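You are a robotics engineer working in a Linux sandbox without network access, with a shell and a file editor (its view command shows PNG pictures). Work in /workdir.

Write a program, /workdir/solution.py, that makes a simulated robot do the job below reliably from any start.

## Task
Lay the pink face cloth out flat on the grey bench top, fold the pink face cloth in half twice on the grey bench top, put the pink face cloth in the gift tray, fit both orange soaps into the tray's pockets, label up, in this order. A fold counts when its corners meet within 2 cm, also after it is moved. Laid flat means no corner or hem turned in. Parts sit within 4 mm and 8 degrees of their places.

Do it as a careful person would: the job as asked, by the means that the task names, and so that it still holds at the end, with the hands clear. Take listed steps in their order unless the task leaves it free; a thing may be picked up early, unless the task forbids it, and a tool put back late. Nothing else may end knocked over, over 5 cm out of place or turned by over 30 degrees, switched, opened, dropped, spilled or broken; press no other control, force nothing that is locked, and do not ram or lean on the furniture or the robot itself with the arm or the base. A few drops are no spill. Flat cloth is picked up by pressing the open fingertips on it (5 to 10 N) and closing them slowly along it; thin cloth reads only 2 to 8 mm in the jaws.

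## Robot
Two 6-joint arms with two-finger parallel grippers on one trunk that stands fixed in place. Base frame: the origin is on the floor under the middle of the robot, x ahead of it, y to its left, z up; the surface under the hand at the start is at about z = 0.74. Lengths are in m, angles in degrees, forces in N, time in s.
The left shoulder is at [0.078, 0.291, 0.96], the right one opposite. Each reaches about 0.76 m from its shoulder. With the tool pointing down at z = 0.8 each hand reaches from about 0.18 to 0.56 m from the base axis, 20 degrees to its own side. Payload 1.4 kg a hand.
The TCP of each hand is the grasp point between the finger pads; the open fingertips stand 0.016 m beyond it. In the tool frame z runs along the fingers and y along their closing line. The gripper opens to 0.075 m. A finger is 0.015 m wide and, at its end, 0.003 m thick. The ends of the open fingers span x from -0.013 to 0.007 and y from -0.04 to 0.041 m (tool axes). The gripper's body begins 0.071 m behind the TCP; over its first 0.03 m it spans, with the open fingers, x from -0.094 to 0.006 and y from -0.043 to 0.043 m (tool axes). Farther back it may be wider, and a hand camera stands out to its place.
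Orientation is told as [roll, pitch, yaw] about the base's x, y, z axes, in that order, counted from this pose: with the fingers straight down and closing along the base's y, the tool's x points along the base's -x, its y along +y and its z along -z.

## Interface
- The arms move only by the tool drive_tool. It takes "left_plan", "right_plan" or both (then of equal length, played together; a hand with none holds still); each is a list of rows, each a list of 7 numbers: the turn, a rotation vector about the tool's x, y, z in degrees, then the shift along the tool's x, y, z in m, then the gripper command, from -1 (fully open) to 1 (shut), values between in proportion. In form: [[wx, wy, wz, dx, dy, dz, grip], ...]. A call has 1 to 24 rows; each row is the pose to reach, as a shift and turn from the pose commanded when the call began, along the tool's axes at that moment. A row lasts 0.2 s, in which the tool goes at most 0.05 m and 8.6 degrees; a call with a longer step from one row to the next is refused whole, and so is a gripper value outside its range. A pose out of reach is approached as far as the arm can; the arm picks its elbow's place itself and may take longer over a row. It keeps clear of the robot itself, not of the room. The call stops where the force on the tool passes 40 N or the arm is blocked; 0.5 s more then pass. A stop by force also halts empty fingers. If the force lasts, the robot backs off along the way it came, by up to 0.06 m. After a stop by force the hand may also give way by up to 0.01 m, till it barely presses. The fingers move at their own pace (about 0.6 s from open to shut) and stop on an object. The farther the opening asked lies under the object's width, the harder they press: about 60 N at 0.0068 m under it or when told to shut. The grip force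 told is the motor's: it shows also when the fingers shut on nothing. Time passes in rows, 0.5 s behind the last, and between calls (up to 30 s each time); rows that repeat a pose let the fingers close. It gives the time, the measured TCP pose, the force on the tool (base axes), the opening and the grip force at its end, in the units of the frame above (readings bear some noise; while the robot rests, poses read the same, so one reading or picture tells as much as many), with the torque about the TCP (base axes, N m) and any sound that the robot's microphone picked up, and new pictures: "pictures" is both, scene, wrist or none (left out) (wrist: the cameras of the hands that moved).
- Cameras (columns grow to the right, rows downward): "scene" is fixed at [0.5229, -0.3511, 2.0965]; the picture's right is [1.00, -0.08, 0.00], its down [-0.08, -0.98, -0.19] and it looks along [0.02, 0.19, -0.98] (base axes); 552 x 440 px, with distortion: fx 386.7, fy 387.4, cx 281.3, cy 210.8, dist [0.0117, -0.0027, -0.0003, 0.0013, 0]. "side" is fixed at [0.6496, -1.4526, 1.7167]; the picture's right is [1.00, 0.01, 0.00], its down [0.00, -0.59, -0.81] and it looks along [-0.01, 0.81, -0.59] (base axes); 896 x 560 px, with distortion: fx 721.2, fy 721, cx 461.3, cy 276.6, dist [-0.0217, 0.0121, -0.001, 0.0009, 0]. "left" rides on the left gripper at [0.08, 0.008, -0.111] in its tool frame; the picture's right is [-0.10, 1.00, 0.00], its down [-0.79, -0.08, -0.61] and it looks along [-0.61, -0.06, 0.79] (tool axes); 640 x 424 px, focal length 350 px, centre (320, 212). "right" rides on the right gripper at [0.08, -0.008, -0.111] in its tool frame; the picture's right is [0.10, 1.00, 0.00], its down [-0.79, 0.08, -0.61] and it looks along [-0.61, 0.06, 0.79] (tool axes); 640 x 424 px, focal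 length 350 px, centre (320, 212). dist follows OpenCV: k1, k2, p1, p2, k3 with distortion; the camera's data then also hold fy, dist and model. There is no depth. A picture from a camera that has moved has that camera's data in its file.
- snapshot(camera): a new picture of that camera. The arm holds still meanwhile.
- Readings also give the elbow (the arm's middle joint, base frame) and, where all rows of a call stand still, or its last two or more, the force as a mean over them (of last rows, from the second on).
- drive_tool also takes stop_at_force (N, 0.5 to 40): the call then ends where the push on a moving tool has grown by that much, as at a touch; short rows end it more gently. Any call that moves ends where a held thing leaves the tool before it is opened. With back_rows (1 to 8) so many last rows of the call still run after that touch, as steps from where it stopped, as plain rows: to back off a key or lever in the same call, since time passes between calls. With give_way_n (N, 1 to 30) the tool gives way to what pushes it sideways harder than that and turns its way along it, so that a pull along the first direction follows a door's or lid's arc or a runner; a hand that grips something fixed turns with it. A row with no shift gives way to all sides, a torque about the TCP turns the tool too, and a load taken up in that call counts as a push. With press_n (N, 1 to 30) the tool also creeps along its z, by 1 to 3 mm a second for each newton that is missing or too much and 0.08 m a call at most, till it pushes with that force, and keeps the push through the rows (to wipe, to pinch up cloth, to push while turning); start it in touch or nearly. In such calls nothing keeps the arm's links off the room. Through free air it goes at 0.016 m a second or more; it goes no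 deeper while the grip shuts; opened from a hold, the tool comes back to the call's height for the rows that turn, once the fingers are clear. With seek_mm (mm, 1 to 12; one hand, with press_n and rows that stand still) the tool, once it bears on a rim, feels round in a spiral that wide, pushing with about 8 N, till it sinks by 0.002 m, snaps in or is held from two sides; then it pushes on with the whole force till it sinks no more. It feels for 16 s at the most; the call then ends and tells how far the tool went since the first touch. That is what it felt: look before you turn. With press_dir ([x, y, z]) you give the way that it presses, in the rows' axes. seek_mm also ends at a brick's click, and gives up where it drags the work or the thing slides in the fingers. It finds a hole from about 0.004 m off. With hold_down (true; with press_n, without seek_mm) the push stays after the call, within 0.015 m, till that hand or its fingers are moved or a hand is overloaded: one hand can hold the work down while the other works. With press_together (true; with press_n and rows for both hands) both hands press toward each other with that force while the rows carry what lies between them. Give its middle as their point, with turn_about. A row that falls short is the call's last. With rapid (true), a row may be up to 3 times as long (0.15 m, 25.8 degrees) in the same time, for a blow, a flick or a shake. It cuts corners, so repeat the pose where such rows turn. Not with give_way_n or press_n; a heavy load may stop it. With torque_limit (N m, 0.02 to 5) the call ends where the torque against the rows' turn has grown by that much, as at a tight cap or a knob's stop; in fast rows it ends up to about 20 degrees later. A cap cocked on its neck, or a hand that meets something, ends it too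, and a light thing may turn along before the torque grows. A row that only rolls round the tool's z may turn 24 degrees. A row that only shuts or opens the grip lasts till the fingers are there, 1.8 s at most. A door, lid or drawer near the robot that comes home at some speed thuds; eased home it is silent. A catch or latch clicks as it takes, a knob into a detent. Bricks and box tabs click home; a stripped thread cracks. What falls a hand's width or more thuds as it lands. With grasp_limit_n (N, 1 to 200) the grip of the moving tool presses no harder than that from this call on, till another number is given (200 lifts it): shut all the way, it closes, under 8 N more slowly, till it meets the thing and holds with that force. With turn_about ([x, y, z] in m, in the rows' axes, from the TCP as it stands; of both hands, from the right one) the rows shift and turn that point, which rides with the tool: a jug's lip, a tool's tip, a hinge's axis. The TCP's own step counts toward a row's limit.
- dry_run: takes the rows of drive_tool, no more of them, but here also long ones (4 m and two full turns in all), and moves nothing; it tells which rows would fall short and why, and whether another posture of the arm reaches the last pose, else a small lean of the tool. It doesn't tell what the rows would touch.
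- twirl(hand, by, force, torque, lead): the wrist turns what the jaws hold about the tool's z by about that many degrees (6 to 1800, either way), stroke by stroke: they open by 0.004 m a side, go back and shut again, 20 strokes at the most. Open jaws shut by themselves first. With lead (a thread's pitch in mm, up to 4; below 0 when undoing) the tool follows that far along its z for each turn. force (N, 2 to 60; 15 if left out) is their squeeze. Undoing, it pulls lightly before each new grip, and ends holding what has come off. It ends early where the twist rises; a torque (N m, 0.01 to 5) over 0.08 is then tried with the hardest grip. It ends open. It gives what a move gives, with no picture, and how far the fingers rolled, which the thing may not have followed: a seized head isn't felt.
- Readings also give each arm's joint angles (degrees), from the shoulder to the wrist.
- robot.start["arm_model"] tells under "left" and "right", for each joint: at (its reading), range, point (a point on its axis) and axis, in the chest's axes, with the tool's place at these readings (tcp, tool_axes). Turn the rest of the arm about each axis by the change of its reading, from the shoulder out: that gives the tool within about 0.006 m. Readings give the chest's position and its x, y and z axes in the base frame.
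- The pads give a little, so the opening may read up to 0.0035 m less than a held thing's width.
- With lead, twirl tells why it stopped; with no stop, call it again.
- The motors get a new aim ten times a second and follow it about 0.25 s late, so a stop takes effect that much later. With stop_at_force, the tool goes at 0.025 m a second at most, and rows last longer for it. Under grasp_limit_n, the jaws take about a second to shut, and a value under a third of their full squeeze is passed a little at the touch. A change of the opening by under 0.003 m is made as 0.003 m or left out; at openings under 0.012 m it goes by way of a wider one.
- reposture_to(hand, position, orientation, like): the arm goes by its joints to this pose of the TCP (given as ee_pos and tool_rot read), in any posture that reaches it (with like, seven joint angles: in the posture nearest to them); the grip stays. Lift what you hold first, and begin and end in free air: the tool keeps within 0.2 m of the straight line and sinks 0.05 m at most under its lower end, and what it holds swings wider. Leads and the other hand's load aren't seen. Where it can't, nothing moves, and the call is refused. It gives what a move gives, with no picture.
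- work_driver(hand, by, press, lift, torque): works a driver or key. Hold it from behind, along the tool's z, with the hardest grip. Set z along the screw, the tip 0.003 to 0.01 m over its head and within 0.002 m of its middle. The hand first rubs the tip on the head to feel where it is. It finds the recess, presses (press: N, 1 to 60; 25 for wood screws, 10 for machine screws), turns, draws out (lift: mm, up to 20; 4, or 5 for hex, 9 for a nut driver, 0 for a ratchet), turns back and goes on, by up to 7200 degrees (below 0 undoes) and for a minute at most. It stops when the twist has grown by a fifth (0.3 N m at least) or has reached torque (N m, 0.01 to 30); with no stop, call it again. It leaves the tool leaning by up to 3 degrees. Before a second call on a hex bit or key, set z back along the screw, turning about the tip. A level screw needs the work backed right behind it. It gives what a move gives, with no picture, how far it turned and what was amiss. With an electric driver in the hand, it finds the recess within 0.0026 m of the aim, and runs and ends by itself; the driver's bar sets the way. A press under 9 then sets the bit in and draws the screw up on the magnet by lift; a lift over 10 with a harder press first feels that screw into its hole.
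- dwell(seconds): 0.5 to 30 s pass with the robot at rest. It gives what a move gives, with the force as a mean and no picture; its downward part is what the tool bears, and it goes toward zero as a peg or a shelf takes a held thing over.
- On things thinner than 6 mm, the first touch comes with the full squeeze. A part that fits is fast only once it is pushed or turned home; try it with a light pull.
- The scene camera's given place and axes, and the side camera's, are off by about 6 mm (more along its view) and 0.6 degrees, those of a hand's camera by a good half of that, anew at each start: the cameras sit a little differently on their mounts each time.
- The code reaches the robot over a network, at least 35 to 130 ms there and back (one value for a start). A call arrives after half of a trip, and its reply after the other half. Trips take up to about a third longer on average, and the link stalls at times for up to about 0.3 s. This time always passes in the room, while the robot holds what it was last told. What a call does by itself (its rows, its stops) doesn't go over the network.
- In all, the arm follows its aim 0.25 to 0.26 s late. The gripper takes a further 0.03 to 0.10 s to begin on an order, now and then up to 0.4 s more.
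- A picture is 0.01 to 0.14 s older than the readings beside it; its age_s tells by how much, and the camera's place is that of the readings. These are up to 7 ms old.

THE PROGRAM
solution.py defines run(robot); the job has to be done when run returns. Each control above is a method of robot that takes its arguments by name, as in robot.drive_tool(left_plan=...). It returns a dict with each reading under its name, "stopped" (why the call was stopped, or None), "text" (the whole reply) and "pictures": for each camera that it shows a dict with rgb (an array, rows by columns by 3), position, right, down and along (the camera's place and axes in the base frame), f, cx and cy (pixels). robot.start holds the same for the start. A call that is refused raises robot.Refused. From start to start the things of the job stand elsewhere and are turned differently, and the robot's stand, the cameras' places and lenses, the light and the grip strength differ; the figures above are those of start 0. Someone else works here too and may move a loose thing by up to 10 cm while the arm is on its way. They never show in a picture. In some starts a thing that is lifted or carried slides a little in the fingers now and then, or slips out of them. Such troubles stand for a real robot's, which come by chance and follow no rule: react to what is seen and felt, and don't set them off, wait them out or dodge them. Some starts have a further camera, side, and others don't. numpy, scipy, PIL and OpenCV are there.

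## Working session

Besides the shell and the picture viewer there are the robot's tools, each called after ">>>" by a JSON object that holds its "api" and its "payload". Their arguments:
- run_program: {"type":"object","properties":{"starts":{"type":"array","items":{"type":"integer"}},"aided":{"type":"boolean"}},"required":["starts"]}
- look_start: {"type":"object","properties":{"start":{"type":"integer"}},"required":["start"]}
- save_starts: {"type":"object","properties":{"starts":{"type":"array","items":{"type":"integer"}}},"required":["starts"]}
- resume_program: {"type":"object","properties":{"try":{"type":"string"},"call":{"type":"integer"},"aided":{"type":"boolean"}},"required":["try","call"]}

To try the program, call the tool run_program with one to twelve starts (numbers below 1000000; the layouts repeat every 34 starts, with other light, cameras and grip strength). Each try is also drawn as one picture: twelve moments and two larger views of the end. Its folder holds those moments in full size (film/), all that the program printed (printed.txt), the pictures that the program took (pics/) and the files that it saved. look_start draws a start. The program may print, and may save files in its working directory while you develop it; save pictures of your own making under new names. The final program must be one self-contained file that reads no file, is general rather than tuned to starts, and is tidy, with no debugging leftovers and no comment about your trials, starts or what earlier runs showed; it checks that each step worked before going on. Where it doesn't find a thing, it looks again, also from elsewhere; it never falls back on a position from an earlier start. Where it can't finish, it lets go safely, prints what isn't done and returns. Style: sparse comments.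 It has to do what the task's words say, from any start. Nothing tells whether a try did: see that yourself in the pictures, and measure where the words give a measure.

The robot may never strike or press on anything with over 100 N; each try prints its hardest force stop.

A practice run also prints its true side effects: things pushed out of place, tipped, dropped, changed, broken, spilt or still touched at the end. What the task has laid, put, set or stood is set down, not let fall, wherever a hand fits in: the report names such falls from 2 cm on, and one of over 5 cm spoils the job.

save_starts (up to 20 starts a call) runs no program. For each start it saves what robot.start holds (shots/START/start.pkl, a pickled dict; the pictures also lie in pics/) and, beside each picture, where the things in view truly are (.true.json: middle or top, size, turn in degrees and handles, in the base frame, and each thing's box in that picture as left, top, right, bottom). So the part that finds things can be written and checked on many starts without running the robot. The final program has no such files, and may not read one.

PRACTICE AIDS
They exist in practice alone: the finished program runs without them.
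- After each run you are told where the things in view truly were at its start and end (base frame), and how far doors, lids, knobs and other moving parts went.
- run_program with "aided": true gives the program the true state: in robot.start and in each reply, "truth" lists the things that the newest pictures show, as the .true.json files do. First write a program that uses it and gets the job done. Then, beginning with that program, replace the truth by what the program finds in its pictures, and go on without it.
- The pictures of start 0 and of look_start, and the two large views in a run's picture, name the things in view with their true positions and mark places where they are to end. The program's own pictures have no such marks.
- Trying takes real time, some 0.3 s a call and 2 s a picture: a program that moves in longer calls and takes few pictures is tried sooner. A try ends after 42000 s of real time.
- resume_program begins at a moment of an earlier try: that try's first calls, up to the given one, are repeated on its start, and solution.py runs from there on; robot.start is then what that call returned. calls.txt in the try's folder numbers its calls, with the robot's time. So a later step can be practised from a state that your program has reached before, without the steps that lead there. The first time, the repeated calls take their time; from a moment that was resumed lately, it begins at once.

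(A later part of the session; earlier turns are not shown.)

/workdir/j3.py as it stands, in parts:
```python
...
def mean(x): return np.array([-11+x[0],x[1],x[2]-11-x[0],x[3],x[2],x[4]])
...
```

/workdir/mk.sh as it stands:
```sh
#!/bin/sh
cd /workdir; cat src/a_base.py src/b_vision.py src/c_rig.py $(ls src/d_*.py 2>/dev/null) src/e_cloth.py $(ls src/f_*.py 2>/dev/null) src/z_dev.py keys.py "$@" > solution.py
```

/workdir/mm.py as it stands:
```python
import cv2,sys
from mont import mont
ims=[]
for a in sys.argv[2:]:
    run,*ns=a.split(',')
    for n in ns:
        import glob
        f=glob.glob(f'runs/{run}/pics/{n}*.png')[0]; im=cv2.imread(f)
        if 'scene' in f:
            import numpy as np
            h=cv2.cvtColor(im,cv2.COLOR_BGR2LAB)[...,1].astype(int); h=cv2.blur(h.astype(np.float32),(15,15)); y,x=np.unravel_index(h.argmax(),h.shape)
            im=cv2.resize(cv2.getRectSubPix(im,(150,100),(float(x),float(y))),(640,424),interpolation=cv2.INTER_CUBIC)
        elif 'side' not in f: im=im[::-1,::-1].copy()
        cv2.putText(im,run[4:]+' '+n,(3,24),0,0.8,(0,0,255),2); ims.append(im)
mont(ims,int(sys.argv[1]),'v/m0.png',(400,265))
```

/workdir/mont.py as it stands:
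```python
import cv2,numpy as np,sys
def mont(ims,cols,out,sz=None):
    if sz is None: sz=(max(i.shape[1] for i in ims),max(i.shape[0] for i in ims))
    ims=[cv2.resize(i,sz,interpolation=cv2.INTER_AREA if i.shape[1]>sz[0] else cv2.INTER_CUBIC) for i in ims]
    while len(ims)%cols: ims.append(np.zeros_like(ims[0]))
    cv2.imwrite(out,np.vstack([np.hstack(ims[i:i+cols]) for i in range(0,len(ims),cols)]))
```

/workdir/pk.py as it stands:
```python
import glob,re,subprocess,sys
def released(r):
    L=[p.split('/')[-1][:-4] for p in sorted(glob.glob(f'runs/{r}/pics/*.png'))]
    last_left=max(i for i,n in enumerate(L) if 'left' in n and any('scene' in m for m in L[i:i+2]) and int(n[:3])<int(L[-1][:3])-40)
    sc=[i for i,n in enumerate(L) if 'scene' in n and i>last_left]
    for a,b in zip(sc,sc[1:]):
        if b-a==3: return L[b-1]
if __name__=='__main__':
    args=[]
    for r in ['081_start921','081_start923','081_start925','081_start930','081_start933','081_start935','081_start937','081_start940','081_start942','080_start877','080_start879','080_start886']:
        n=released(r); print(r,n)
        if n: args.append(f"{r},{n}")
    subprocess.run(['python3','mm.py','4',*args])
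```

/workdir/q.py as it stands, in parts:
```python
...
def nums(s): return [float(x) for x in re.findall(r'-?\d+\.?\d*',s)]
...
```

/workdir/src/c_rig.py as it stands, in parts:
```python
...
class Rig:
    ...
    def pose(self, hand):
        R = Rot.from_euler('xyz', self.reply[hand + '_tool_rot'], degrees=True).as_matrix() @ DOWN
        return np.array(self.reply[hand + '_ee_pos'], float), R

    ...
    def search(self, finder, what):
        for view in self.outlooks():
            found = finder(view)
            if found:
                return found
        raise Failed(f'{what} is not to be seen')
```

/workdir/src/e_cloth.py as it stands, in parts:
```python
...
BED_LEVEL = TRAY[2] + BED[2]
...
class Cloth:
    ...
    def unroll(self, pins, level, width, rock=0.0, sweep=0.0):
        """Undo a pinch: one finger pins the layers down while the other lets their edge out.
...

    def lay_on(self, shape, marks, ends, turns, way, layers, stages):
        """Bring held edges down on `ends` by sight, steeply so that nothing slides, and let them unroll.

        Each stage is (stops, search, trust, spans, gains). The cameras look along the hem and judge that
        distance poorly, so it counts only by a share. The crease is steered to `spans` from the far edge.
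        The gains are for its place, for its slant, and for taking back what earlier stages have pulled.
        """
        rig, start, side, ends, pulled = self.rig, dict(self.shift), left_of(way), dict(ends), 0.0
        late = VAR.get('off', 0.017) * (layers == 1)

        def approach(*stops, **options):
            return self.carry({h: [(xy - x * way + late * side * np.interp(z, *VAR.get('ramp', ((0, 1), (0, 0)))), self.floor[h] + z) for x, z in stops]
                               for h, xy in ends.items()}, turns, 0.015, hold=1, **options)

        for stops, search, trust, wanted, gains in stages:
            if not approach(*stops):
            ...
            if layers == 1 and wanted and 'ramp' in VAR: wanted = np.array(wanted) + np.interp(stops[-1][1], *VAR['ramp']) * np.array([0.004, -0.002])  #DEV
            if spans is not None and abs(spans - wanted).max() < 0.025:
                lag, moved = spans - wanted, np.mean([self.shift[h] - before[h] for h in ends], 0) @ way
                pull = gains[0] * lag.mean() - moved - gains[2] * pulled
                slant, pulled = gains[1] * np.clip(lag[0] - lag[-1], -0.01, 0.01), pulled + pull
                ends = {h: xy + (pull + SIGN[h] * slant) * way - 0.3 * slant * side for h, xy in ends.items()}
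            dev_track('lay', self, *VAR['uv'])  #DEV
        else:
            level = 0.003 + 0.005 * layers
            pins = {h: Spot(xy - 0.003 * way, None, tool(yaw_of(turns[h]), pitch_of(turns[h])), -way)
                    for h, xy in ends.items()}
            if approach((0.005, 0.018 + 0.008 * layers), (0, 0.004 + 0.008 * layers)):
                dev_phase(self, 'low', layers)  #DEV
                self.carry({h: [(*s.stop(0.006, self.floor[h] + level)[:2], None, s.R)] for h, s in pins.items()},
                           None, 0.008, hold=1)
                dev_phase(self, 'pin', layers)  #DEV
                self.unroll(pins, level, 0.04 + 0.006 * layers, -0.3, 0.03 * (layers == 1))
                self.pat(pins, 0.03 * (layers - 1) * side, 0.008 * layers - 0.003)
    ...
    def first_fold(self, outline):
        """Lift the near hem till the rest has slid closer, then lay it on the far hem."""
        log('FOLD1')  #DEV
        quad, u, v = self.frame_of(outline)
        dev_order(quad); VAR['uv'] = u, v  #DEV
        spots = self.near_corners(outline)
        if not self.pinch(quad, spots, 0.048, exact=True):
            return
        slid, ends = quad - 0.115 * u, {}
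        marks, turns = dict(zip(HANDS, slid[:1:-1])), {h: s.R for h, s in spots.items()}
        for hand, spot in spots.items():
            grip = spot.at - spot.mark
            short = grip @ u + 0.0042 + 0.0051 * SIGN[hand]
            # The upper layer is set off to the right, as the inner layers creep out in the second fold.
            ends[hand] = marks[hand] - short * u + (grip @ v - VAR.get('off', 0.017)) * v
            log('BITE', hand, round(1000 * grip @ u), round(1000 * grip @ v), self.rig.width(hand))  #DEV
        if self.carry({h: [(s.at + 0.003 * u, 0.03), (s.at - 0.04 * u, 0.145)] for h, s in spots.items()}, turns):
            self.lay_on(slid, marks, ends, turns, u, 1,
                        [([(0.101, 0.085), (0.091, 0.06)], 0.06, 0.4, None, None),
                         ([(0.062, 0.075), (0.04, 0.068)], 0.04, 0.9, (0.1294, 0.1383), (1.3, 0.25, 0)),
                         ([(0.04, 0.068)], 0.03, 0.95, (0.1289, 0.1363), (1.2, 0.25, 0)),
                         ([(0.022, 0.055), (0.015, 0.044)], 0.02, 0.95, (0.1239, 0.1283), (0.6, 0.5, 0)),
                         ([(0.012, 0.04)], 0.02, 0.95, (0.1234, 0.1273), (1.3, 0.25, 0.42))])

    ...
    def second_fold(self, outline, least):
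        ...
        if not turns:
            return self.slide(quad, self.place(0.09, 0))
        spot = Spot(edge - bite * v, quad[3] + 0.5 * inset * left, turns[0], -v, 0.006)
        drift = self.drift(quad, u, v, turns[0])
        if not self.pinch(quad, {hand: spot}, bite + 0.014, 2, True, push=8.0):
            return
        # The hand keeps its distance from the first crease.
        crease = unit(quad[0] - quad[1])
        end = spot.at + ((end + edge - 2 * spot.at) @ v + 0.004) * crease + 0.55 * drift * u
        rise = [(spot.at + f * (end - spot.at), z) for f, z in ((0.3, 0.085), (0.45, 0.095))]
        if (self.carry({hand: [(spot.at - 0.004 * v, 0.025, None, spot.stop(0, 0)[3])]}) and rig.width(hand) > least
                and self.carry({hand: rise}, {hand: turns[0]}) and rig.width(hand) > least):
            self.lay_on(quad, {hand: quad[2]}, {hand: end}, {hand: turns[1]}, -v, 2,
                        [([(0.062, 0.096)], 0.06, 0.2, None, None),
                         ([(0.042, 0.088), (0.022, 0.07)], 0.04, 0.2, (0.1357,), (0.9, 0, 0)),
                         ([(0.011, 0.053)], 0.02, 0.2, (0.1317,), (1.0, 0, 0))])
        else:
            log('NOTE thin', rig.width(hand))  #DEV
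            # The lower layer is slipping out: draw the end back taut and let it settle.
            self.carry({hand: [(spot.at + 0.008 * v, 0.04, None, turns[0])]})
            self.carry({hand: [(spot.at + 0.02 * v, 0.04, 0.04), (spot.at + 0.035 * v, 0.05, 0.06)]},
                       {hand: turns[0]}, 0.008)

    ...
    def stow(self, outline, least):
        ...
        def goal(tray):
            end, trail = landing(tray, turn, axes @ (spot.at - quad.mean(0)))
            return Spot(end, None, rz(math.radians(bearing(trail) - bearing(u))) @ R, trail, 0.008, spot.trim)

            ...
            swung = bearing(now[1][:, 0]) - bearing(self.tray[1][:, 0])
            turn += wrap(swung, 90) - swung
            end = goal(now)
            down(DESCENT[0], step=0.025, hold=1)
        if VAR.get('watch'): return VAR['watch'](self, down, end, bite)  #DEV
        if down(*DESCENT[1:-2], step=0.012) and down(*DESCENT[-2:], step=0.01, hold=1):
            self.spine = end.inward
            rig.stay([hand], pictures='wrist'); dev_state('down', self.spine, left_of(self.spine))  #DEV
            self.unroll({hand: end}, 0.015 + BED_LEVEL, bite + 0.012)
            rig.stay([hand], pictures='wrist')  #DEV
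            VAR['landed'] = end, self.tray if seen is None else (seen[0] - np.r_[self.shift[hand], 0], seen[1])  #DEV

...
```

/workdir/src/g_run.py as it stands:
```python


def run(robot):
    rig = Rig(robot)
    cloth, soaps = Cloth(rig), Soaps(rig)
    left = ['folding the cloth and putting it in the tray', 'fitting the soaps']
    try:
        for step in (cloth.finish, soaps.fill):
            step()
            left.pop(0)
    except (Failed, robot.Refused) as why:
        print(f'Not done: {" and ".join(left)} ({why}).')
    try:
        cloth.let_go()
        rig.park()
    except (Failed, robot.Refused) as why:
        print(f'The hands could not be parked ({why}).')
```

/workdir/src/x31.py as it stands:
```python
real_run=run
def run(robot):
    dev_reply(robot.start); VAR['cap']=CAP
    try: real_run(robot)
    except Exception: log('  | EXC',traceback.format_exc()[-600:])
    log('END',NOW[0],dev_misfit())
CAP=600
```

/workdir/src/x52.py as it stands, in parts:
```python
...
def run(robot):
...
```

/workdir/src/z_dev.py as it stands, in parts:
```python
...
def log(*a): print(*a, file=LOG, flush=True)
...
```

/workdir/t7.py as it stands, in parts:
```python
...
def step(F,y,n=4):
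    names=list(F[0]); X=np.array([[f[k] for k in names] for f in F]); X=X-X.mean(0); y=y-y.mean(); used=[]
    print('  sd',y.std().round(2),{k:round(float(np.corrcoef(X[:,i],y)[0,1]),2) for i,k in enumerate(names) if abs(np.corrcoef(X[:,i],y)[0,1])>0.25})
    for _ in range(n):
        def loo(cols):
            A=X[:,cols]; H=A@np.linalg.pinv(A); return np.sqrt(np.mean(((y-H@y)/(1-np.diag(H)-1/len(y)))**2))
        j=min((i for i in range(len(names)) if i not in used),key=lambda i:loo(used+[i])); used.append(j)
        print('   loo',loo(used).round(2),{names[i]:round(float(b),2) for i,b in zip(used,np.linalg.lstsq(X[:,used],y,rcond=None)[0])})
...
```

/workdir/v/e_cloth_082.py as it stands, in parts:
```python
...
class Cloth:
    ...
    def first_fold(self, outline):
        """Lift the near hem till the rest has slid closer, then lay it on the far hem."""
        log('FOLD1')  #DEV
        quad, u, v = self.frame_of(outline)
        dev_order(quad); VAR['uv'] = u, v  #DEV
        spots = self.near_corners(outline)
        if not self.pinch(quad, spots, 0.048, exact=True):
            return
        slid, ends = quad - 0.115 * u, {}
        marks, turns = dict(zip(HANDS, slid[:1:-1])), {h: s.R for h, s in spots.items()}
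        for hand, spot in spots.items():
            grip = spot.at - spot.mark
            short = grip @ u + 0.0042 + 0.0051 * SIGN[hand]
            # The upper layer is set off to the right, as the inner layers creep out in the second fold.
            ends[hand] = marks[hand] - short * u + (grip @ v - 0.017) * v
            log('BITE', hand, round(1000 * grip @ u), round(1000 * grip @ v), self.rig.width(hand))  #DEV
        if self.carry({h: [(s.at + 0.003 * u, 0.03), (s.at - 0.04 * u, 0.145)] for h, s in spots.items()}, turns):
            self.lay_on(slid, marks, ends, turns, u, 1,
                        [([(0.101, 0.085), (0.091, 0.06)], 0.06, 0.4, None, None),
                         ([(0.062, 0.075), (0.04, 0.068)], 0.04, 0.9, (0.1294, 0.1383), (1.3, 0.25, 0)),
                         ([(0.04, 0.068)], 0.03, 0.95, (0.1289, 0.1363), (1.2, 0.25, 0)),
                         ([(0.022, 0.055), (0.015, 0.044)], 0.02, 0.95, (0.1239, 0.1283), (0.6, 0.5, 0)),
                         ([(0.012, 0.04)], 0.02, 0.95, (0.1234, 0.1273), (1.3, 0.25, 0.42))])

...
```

```bash
cd /workdir; for r in 084_start1090 082_start1022 081_start937; do awk '/^STOW/,/^BED/' runs/$r/log.txt | grep -v "sight\|LOOK\|tray" | cut -c1-150; done; python3 - <<'E'
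from pk import released
import glob,subprocess
args=[]
for r in ['084_start1090','082_start1022','081_start937']:
    L=[p.split('/')[-1][:-4] for p in sorted(glob.glob(f'runs/{r}/pics/*.png'))]
    n=released(r); i=L.index(n); args.append(f"{r},{L[i-3]},{L[i-1]},{n},{L[i+1]}")
print(args); subprocess.run(['python3','mm.py','4',*args])
E
```

```text
STOW
  plans [(69, 12, 0), (22, 20, 270)]
  touch   t=221 r p=[0.439 0.048 0.768] e=[-4.5 -1.8  0.3] rot=[ 16. -19.   1.] F=[-2. -0.  9.] w=0.0718 ff=0.1
  level right -1.4 1.3
  touch   t=225 r p=[0.442 0.048 0.765] e=[-1.1 -3.   4.6] rot=[  6. -20.   4.] F=[ 0. -0.  9.] w=0.0719 ff=0.1
  gauge r in=-7.1 side=1.3 level=10.3
NOTE again
  touch   t=231 r p=[0.441 0.054 0.765] e=[-2.2 -3.2  4.6] rot=[  6. -20.   4.] F=[ 0. -0.  9.] w=0.0719 ff=0.1
  gauge r in=-1.9 side=2.4 level=10.3
  LEVEL r layers=4 bench=3.8 step=10.1 trim=0.9
  pinch   t=236 r p=[0.443 0.074 0.758] e=[ 5.1 -7.   4.3] rot=[ 42. -15.  -7.] F=[-5. -7. 13.] w=0.0097 ff=49.7
ST held B[-4, -5] C[-13, 8] D[-15, -2] max=16 z [4, 17, 28, 41] A [22, -468] top 46 t=237
  carry   t=239 r p=[0.439 0.108 0.935] e=[ 4.3 -2.5  2.7] rot=[ 43. -16.  -7.] F=[ 0. -2. -4.] w=0.0094 ff=48.3
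  carry   t=243 r p=[ 0.592 -0.18   0.946] e=[ 2.  -3.9  3.5] rot=[ 43. -17. -25.] F=[-14.   0.  -3.] w=0.0094 ff=48.6
  carry   t=247 r p=[ 0.612 -0.23   0.814] e=[ 2.5 -0.   5.7] rot=[ 43. -17. -25.] F=[-13.   2.   0.] w=0.0094 ff=48.9
  carry   t=249 r p=[ 0.617 -0.24   0.796] e=[2.7 1.  8.4] rot=[ 34. -18. -23.] F=[-14.   1.   3.] w=0.0092 ff=47.9
ST down B[-2, -6] C[-10, 8] D[-11, -3] max=16 z [38, 52, 64, 77] A [-103, -668] top 77 t=250
  carry   t=252 r p=[ 0.611 -0.269  0.791] e=[ 2.9 -2.   6.3] rot=[  9. -20. -16.] F=[-12.  -0.   0.] w=0.0663 ff=0.0
  carry   t=254 r p=[ 0.611 -0.27   0.835] e=[ 2.6 -2.6  3.2] rot=[  9. -20. -16.] F=[-2. -1. -4.] w=0.0663 ff=0.1
ST stow B[-28, 6] C[-32, 15] D[-18, 6] max=36 z [8, 8, 19, 26] A [-119, -686] top 38 t=259
STOW
  plans [(60, 2, 0), (19, 18, 270)]
  touch   t=227 r p=[0.42  0.026 0.767] e=[-2.6 -4.3 -0.5] rot=[ 15. -17.  -5.] F=[-1.  0.  9.] w=0.0716 ff=0.0
  level right -1.5 1.1
  touch   t=231 r p=[0.42  0.03  0.765] e=[-2.2 -1.5  4.1] rot=[  6. -17.  -2.] F=[ 0. -0.  9.] w=0.0716 ff=0.1
  gauge r in=-3.8 side=2.2 level=9.8
  LEVEL r layers=4 bench=3.6 step=9.4 trim=0.4
  pinch   t=236 r p=[0.424 0.052 0.758] e=[ 3.9 -4.9  3.6] rot=[ 42. -13. -12.] F=[-4. -6. 14.] w=0.0096 ff=50.2
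ST held B[6, -5] C[-1, -2] D[-11, 3] max=19 z [3, 13, 22, 43] A [44, -446] top 45 t=237
  carry   t=240 r p=[0.422 0.083 0.927] e=[ 1.9 -3.8 -5.8] rot=[ 41. -14. -12.] F=[-0. -1. -4.] w=0.009 ff=47.2
  carry   t=243 r p=[ 0.594 -0.182  0.938] e=[ 1.4 -5.1 -3.7] rot=[ 41. -15. -24.] F=[-14.   1.  -4.] w=0.009 ff=47.3
  carry   t=247 r p=[ 0.612 -0.233  0.805] e=[-0.1 -2.4 -2.1] rot=[ 41. -15. -24.] F=[-13.   3.   1.] w=0.009 ff=47.9
  carry   t=249 r p=[ 0.616 -0.239  0.79 ] e=[-0.7  3.   2.7] rot=[ 33. -16. -22.] F=[-14.   2.   2.] w=0.009 ff=47.5
ST down B[6, -4] C[0, -1] D[-7, 4] max=15 z [29, 44, 54, 76] A [-108, -673] top 76 t=250
  carry   t=252 r p=[ 0.611 -0.27   0.784] e=[-0.5 -1.9 -0.4] rot=[  8. -18. -16.] F=[-10.  -0.   1.] w=0.0656 ff=0.1
  carry   t=254 r p=[ 0.612 -0.271  0.831] e=[ 1.3 -2.5  0.4] rot=[  8. -20. -15.] F=[15. -0.  1.] w=0.0656 ff=0.1
ST stow B[-18, 11] C[-20, 13] D[-17, 14] max=24 z [8, 8, 18, 28] A [-124, -692] top 40 t=259
STOW
  plans [(14, 12, 0), (69, 12, 90)]
  touch   t=272 r p=[0.463 0.031 0.767] e=[ 0.6 -2.8  0.5] rot=[ 15. -11.   0.] F=[-1. -0.  8.] w=0.0715 ff=0.0
  level right -0.7 0.2
  touch   t=276 r p=[0.461 0.037 0.765] e=[-1.   1.6  5.3] rot=[  6. -12.   3.] F=[1. 0. 9.] w=0.0715 ff=0.2
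  gauge r in=0.9 side=0.8 level=11.6
  LEVEL r layers=4 bench=2.7 step=10.6 trim=1.3
  pinch   t=281 r p=[0.466 0.061 0.761] e=[ 7.2 -2.1  7.5] rot=[42. -9. -5.] F=[-6. -7. 15.] w=0.0103 ff=51.1
ST held B[-3, 2] C[-8, 5] D[-29, 16] max=33 z [11, 15, 18, 44] A [40, -505] top 47 t=282
  carry   t=285 r p=[0.461 0.092 0.93 ] e=[ 4.2 -1.1 -2.2] rot=[ 42. -10.  -5.] F=[-0. -1. -4.] w=0.0094 ff=46.4
  carry   t=288 r p=[ 0.506 -0.26   0.938] e=[ 3.  -4.2 -4.5] rot=[ 41. -10. -27.] F=[-9.  3. -1.] w=0.0094 ff=46.0
  carry   t=293 r p=[ 0.516 -0.313  0.805] e=[ 0.9 -1.7 -3.6] rot=[ 41. -10. -28.] F=[-8.  4.  1.] w=0.0094 ff=45.9
  carry   t=294 r p=[ 0.521 -0.32   0.791] e=[2.5 3.  2.6] rot=[ 33. -11. -25.] F=[-2.  1. -4.] w=0.0092 ff=45.7
ST down B[4, -1] C[0, 1] D[-16, 10] max=23 z [25, 36, 42, 72] A [-122, -624] top 72 t=295
  carry   t=298 r p=[ 0.511 -0.349  0.788] e=[ 1.3 -1.2  2.3] rot=[  8. -12. -22.] F=[-2.  1. -3.] w=0.066 ff=0.1
  carry   t=299 r p=[ 0.513 -0.35   0.834] e=[ 3.2 -1.9  1.4] rot=[  8. -12. -22.] F=[-1.  0. -2.] w=0.066 ff=0.1
ST stow B[-30, 2] C[-34, 2] D[-36, 7] max=36 z [14, 9, 14, 31] A [-127, -626] top 40 t=304
['084_start1090,197_right,208_right,213_right,218_scene', '082_start1022,189_right,200_right,205_right,210_scene', '081_start937,245_right,255_right,260_right,264_scene']
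```

View /workdir/v/m0.png

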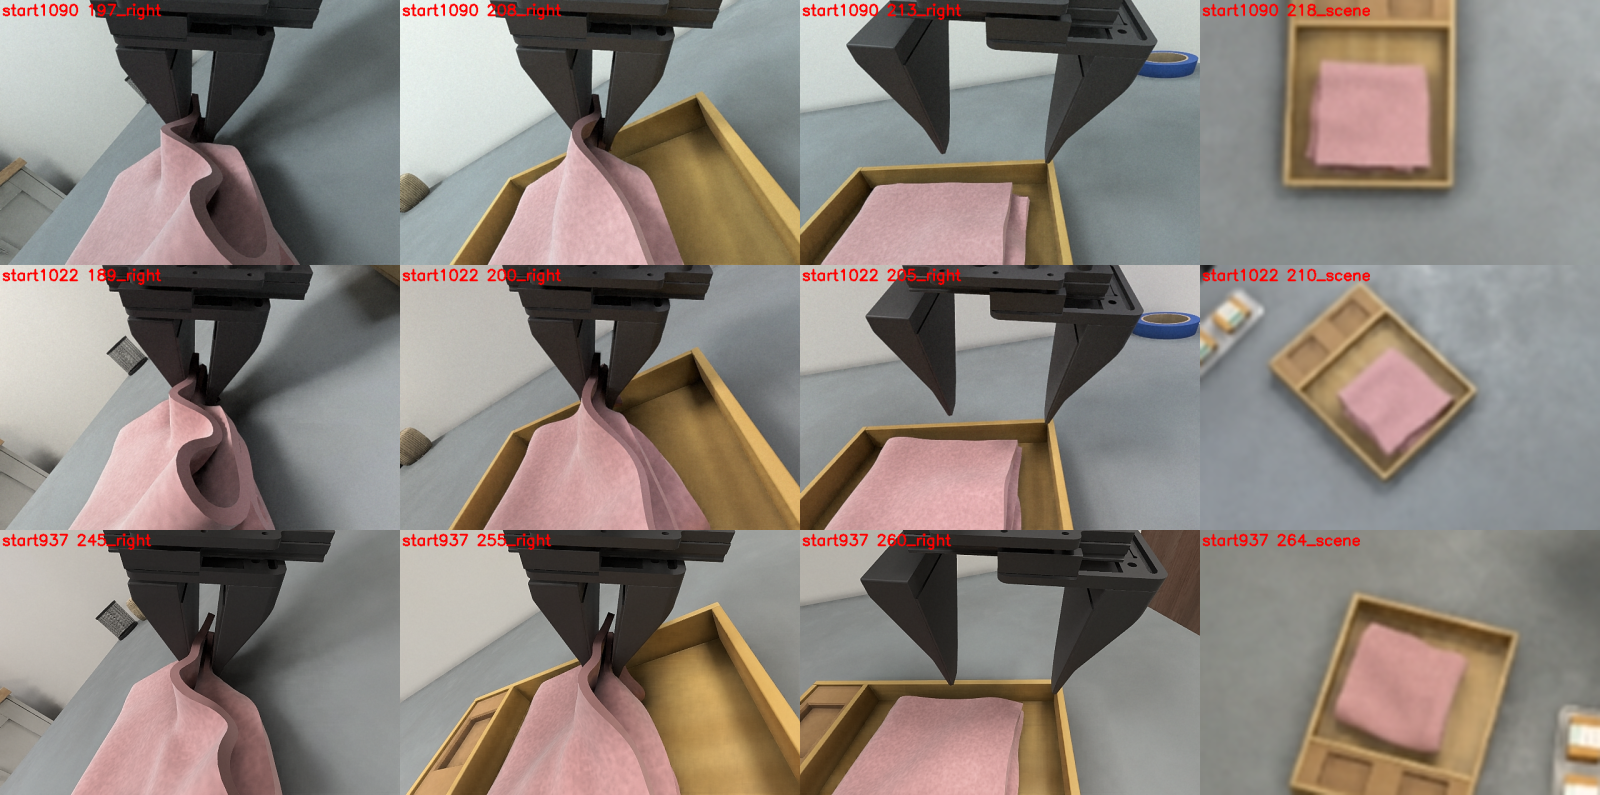

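```bash
cd /workdir; cat > t9.py <<'E'
import re,glob,sys,numpy as np
from q import nums
from t7 import step
np.set_printoptions(suppress=True,precision=1,linewidth=170)
F=[];Y=[];N=[]
for pat in sys.argv[1:]:
  for f in sorted(glob.glob(f'runs/{pat}_start*/log.txt')):
    t=open(f).read().replace('np.float64','')
    if t.count('STOW\n')!=1 or 'tray moved' in t: continue
    pre,p=t.split('STOW\n'); L=p.split('\n')
    try:
        st=lambda tag,T: nums([l for l in T.split('\n') if l.startswith('ST '+tag) and 'max=' in l][-1].split(tag)[1])
        f2,held,down,fin=st('fold2',pre),st('held',p),st('down',p),st('stow',p)
        i=[k for k,l in enumerate(L) if l.startswith('ST down')][-1]
        dn,un=L[i-1],L[i+1]; pin=[l for l in L if l.startswith('  pinch')][-1]
        e=lambda l:nums(l.split('e=')[1])[:3]; P=lambda l:np.array(nums(l.split('p=')[1])[:3])*1000; rot=lambda l:nums(l.split('rot=')[1])[:3]; Fo=lambda l:nums(l.split('F=')[1])[:3]
        g=[nums(l) for l in L if l.startswith('  gauge')][-1]; lv=[nums(l) for l in L if l.startswith('  LEVEL')][-1]
    except Exception as x: continue
    w=float(re.search(r'w=([\d.]+)',pin)[1])*1000
    F.append(dict(ez_dn=e(dn)[2],ez_un=e(un)[2],z_un=P(un)[2]-740-lv[1],zA=down[7],zB=down[8],zC=down[9],zD=down[10],reach=np.hypot(P(un)[0]-78,P(un)[1]+291),pitch=rot(un)[1],roll_un=rot(un)[0],roll_dn=rot(dn)[0],w=w,ezp=e(pin)[2],eyp=e(pin)[1],gin=g[0],gside=g[1],step=lv[2],yaw=rot(un)[2],
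       f2B=f2[0],f2Bx=f2[1],f2D=f2[4],f2Dx=f2[5],hB=held[0]-f2[0],hzA=held[7],dnB=down[0]-f2[0],Fz=Fo(un)[2],Fzd=Fo(dn)[2]))
    Y.append(np.array(fin[:6])-f2[:6]); N.append(f.split('/')[1].replace('_start','_'))
Y=np.array(Y); print(len(Y),Y.mean(0),Y.std(0))
y=(Y[:,0]+Y[:,2]+Y[:,4])/3
for i in np.argsort(y)[:9]: print(N[i],Y[i],{k:round(float(F[i][k])) for k in ('ez_dn','ez_un','z_un','zA','zD','reach','pitch','w','ezp','gin','hzA','dnB','f2B')})
print('mean',{k:(round(float(np.mean([f[k] for f in F])),1),round(float(np.std([f[k] for f in F])),1)) for k in F[0]})
print('A along'); step(F,np.clip(y,-12,12),3)
print('A across'); step(F,(Y[:,1]+Y[:,3]+Y[:,5])/3,3)
print('mid across'); step(F,(Y[:,3]+Y[:,5]-Y[:,1])/2,3)
print('DC across'); step(F,Y[:,5]-Y[:,3],3)
E
python3 t9.py 074 075 080 081 082 084
```

```text
71
70 [-0.8  0.4 -1.9 -1.6 -0.8 -7.7] [5.7 3.1 6.2 4.3 8.1 4.1]
075_784 [-16.   5. -21.   3. -32.   1.] {'ez_dn': 8, 'ez_un': 7, 'z_un': 52, 'zA': 32, 'zD': 75, 'reach': 533, 'pitch': -14, 'w': 10, 'ezp': 4, 'gin': 0, 'hzA': 3, 'dnB': 16, 'f2B': -13}
084_1090 [-24.  11. -23.  11. -21.  -3.] {'ez_dn': 8, 'ez_un': 6, 'z_un': 47, 'zA': 38, 'zD': 77, 'reach': 533, 'pitch': -20, 'w': 10, 'ezp': 4, 'gin': -2, 'hzA': 4, 'dnB': 2, 'f2B': -4}
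081_937 [-14.  -2. -16.  -6. -26.  -7.] {'ez_dn': 3, 'ez_un': 2, 'z_un': 45, 'zA': 25, 'zD': 72, 'reach': 437, 'pitch': -12, 'w': 10, 'ezp': 8, 'gin': 1, 'hzA': 11, 'dnB': 20, 'f2B': -16}
075_796 [-13.  -5. -15.  -5. -20.  -4.] {'ez_dn': 8, 'ez_un': 7, 'z_un': 50, 'zA': 35, 'zD': 79, 'reach': 566, 'pitch': -20, 'w': 9, 'ezp': 3, 'gin': -2, 'hzA': 8, 'dnB': 18, 'f2B': -19}
075_792 [ -9.   3. -15.   0. -11.  -4.] {'ez_dn': 7, 'ez_un': 6, 'z_un': 53, 'zA': 30, 'zD': 71, 'reach': 486, 'pitch': -12, 'w': 12, 'ezp': 8, 'gin': -3, 'hzA': 3, 'dnB': 2, 'f2B': -6}
075_793 [ -1.   2. -12.   5.  -9.  -2.] {'ez_dn': -1, 'ez_un': -1, 'z_un': 43, 'zA': 27, 'zD': 67, 'reach': 460, 'pitch': -12, 'w': 11, 'ezp': 2, 'gin': -1, 'hzA': 3, 'dnB': 14, 'f2B': -13}
075_809 [-5.  5. -9.  1. -7. -3.] {'ez_dn': 3, 'ez_un': 2, 'z_un': 48, 'zA': 35, 'zD': 64, 'reach': 421, 'pitch': -16, 'w': 11, 'ezp': 5, 'gin': -3, 'hzA': 7, 'dnB': 0, 'f2B': -7}
081_923 [ -6.  -5.  -7.  -4.  -8. -14.] {'ez_dn': 3, 'ez_un': 0, 'z_un': 44, 'zA': 37, 'zD': 66, 'reach': 511, 'pitch': -14, 'w': 9, 'ezp': 5, 'gin': 1, 'hzA': 8, 'dnB': 6, 'f2B': -9}
082_1034 [-5.  2. -7.  0. -6. -5.] {'ez_dn': 4, 'ez_un': 1, 'z_un': 38, 'zA': 28, 'zD': 64, 'reach': 550, 'pitch': -23, 'w': 9, 'ezp': 3, 'gin': -3, 'hzA': 3, 'dnB': 21, 'f2B': -13}
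mean {'ez_dn': (3.3, 2.7), 'ez_un': (0.8, 2.6), 'z_un': (43.1, 3.8), 'zA': (31.0, 5.4), 'zB': (41.5, 5.9), 'zC': (56.4, 8.3), 'zD': (68.2, 5.8), 'reach': (462.7, 47.5), 'pitch': (-13.9, 5.5), 'roll_un': (12.4, 9.2), 'roll_dn': (33.1, 1.0), 'w': (10.7, 0.8), 'ezp': (5.8, 2.9), 'eyp': (-6.8, 3.7), 'gin': (-1.9, 2.0), 'gside': (0.7, 2.0), 'step': (9.9, 1.2), 'yaw': (-26.2, 29.6), 'f2B': (-10.2, 4.7), 'f2Bx': (-1.9, 5.4), 'f2D': (1.9, 7.0), 'f2Dx': (3.9, 5.9), 'hB': (6.6, 7.3), 'hzA': (5.7, 2.2), 'dnB': (7.8, 7.5), 'Fz': (-0.7, 1.8), 'Fzd': (-0.2, 2.2)}
A along
  sd 4.83 {'ez_dn': -0.27, 'ez_un': -0.37, 'z_un': -0.37, 'roll_un': -0.32, 'hzA': -0.26}
   loo 4.65 {'z_un': -0.46}
   loo 4.49 {'z_un': -0.6, 'pitch': 0.29}
   loo 4.45 {'z_un': -0.61, 'pitch': 0.23, 'w': 1.28}
A across
  sd 3.44 {'zD': 0.38, 'hB': 0.26, 'hzA': -0.27, 'dnB': 0.26}
   loo 3.3 {'zD': 0.23}
   loo 3.22 {'zD': 0.22, 'hzA': -0.39}
   loo 3.17 {'zD': 0.2, 'hzA': -0.5, 'gin': 0.4}
mid across
  sd 2.99 {'zD': 0.36, 'gin': 0.34, 'f2B': -0.33, 'f2D': -0.27, 'hB': 0.31, 'dnB': 0.29}
   loo 2.89 {'zD': 0.18}
   loo 2.79 {'zD': 0.16, 'gin': 0.44}
   loo 2.68 {'zD': 0.11, 'gin': 0.53, 'hB': 0.13}
DC across
  sd 2.87 {'zB': -0.26, 'reach': 0.25}
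   loo 2.85 {'zB': -0.13}
   loo 2.78 {'zB': -0.14, 'reach': 0.02}
   loo 2.73 {'zB': -0.17, 'reach': 0.02, 'z_un': 0.2}
```

```bash
cd /workdir; cp v/e_cloth_082.py src/e_cloth.py; python3 - <<'E'
s=open('src/e_cloth.py').read()
def rep(a,b):
    global s
    assert s.count(a)==1,a
    s=s.replace(a,b)
rep("def lay_on(self, shape, marks, ends, turns, way, layers, stages):","def lay_on(self, shape, marks, ends, turns, way, layers, stages, veer=0.0):")
rep("""        The gains are for its place, for its slant, and for taking back what earlier stages have pulled.
""","""        The gains are for its place, for its slant, and for taking back what earlier stages have pulled.
        The edges `veer` to the left only on the last leg, where that no longer rolls the crease aslant.
""")
rep("""            level = 0.003 + 0.005 * layers
            pins =""","""            level, ends = 0.003 + 0.005 * layers, {h: xy + veer * side for h, xy in ends.items()}
            pins =""")
rep("(grip @ v - 0.017) * v","(grip @ v - 0.006) * v")
rep("(0.1294, 0.1383)","(0.132, 0.137)"); rep("(0.1289, 0.1363)","(0.1315, 0.135)"); rep("(0.1239, 0.1283)","(0.1265, 0.127)")
rep("(0.1234, 0.1273), (1.3, 0.25, 0.42))])","(0.126, 0.126), (1.3, 0.25, 0.42))], -0.014)")
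rep("@ v + 0.004) * crease","@ v + 0.0057) * crease"); rep("(0.1357,)","(0.1347,)"); rep("(0.1317,)","(0.1307,)")
rep("""            self.unroll({hand: end}, 0.015 + BED_LEVEL, bite + 0.012)
""","""            # A hand that lags too high would leave the lowest layer buckled.
            lag = np.clip(rig.pose(hand)[0][2] - rig.arms[hand].goal[0][2] - 0.003, 0, 0.008)
            self.unroll({hand: end}, 0.015 + BED_LEVEL - lag, bite + 0.012)
""")
open('src/e_cloth.py','w').write(s)
E
grep -n "least in" src/e_cloth.py; sed -i 's/^CAP=600/CAP=1500/' src/x31.py; ./mk.sh src/g_run.py src/x31.py; W=0.0104 SEQ="[0,1,2,3,4,4,6]" timeout 550 python3 fake.py 4 | tail -3; grep EXC -A12 log.txt
```

```text
738:        for least in (0.0049, 0.0049, 0.0049, 0.003, 0.003):
748:        for least in (0.007, 0.007, 0.007, 0.005, 0.005):
Not done: fitting the soaps (a soap is not to be seen).
4 312.4000000000001
```

```bash
cd /workdir; ls; wc -l solution.py src/*.py; cat mk.sh; cat src/x31.py
```

```text
__pycache__
al.py
an.py
an2.py
an3.py
an4.py
an5.py
an6.py
an7.py
an8.py
an9.py
bt.py
cd.py
cr.py
cs.py
cy.py
cy2.py
cy3.py
cy4.py
e1.py
e2.py
e3.py
e4.py
e5.py
e6.py
ex.py
ex2.py
f1.py
f1v.py
f2.py
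f3.py
fake.py
fm.py
g1.py
g2.py
g3.py
gap.py
geo.py
h2.py
hp.py
hq.py
hv.py
j1.py
j2.py
j3.py
j4.py
jv.py
k1.py
keys.py
kin.py
l18.py
ld.py
lib0.py
lib1.py
log.txt
lp.py
lq.py
lv.py
lv2.py
mc.py
mk.sh
mk43.py
mm.py
mont.py
mw.py
ov.py
pics
pk.py
ps.py
pv.py
q.py
q2.py
r1.py
r10.py
r11.py
r12.py
r13.py
r14.py
r15.py
r16.py
r17.py
r18.py
r19.py
r2.py
r20.py
r21.py
r22.py
r23.py
r24.py
r25.py
r26.py
r27.py
r28.py
r29.py
r3.py
r30.py
r31.py
r4.py
r5.py
r6.py
r7.py
r8.py
r9.py
runs
rv.sh
seg.sh
shots
shots.json
sm.sh
sm2.sh
so.py
so2.py
solution.py
sp1.py
src
st.sh
start0
strip.py
sv.py
t1.py
t10.py
t11.py
t12.py
t2.py
t3.py
t4.py
t5.py
t6.py
t7.py
t8.py
t885.py
t9.py
t_scene.py
t_tips.py
tl.py
tr.sh
v
vv.py
vw.py
vw2.py
wv.py
  2033 solution.py
   204 src/a_base.py
   268 src/b_vision.py
   256 src/c_rig.py
   198 src/d_things.py
   766 src/e_cloth.py
   202 src/f_soap.py
    17 src/g_run.py
    21 src/x10.py
     6 src/x11.py
    38 src/x12.py
    30 src/x13.py
    16 src/x14.py
    34 src/x15.py
    30 src/x16.py
     7 src/x17.py
    14 src/x18.py
    35 src/x19.py
    50 src/x20.py
    33 src/x21.py
    39 src/x22.py
    55 src/x23.py
    22 src/x24.py
    54 src/x25.py
    67 src/x26.py
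    56 src/x27.py
    20 src/x28.py
    20 src/x29.py
   105 src/x30.py
     7 src/x31.py
    10 src/x32.py
     8 src/x33.py
    63 src/x34.py
    46 src/x35.py
    15 src/x36.py
     6 src/x37.py
    14 src/x38.py
    32 src/x39.py
    49 src/x40.py
    39 src/x41.py
    63 src/x42.py
    46 src/x43.py
     3 src/x43d.py
    25 src/x44.py
    19 src/x45.py
    11 src/x46.py
    28 src/x47.py
    20 src/x48.py
    15 src/x50.py
    10 src/x51.py
    14 src/x52.py
    21 src/x9.py
   114 src/z_dev.py
  5374 total
#!/bin/sh
cd /workdir; cat src/a_base.py src/b_vision.py src/c_rig.py $(ls src/d_*.py 2>/dev/null) src/e_cloth.py $(ls src/f_*.py 2>/dev/null) src/z_dev.py keys.py "$@" > solution.py
real_run=run
def run(robot):
    dev_reply(robot.start); VAR['cap']=CAP
    try: real_run(robot)
    except Exception: log('  | EXC',traceback.format_exc()[-600:])
    log('END',NOW[0],dev_misfit())
CAP=1500
```

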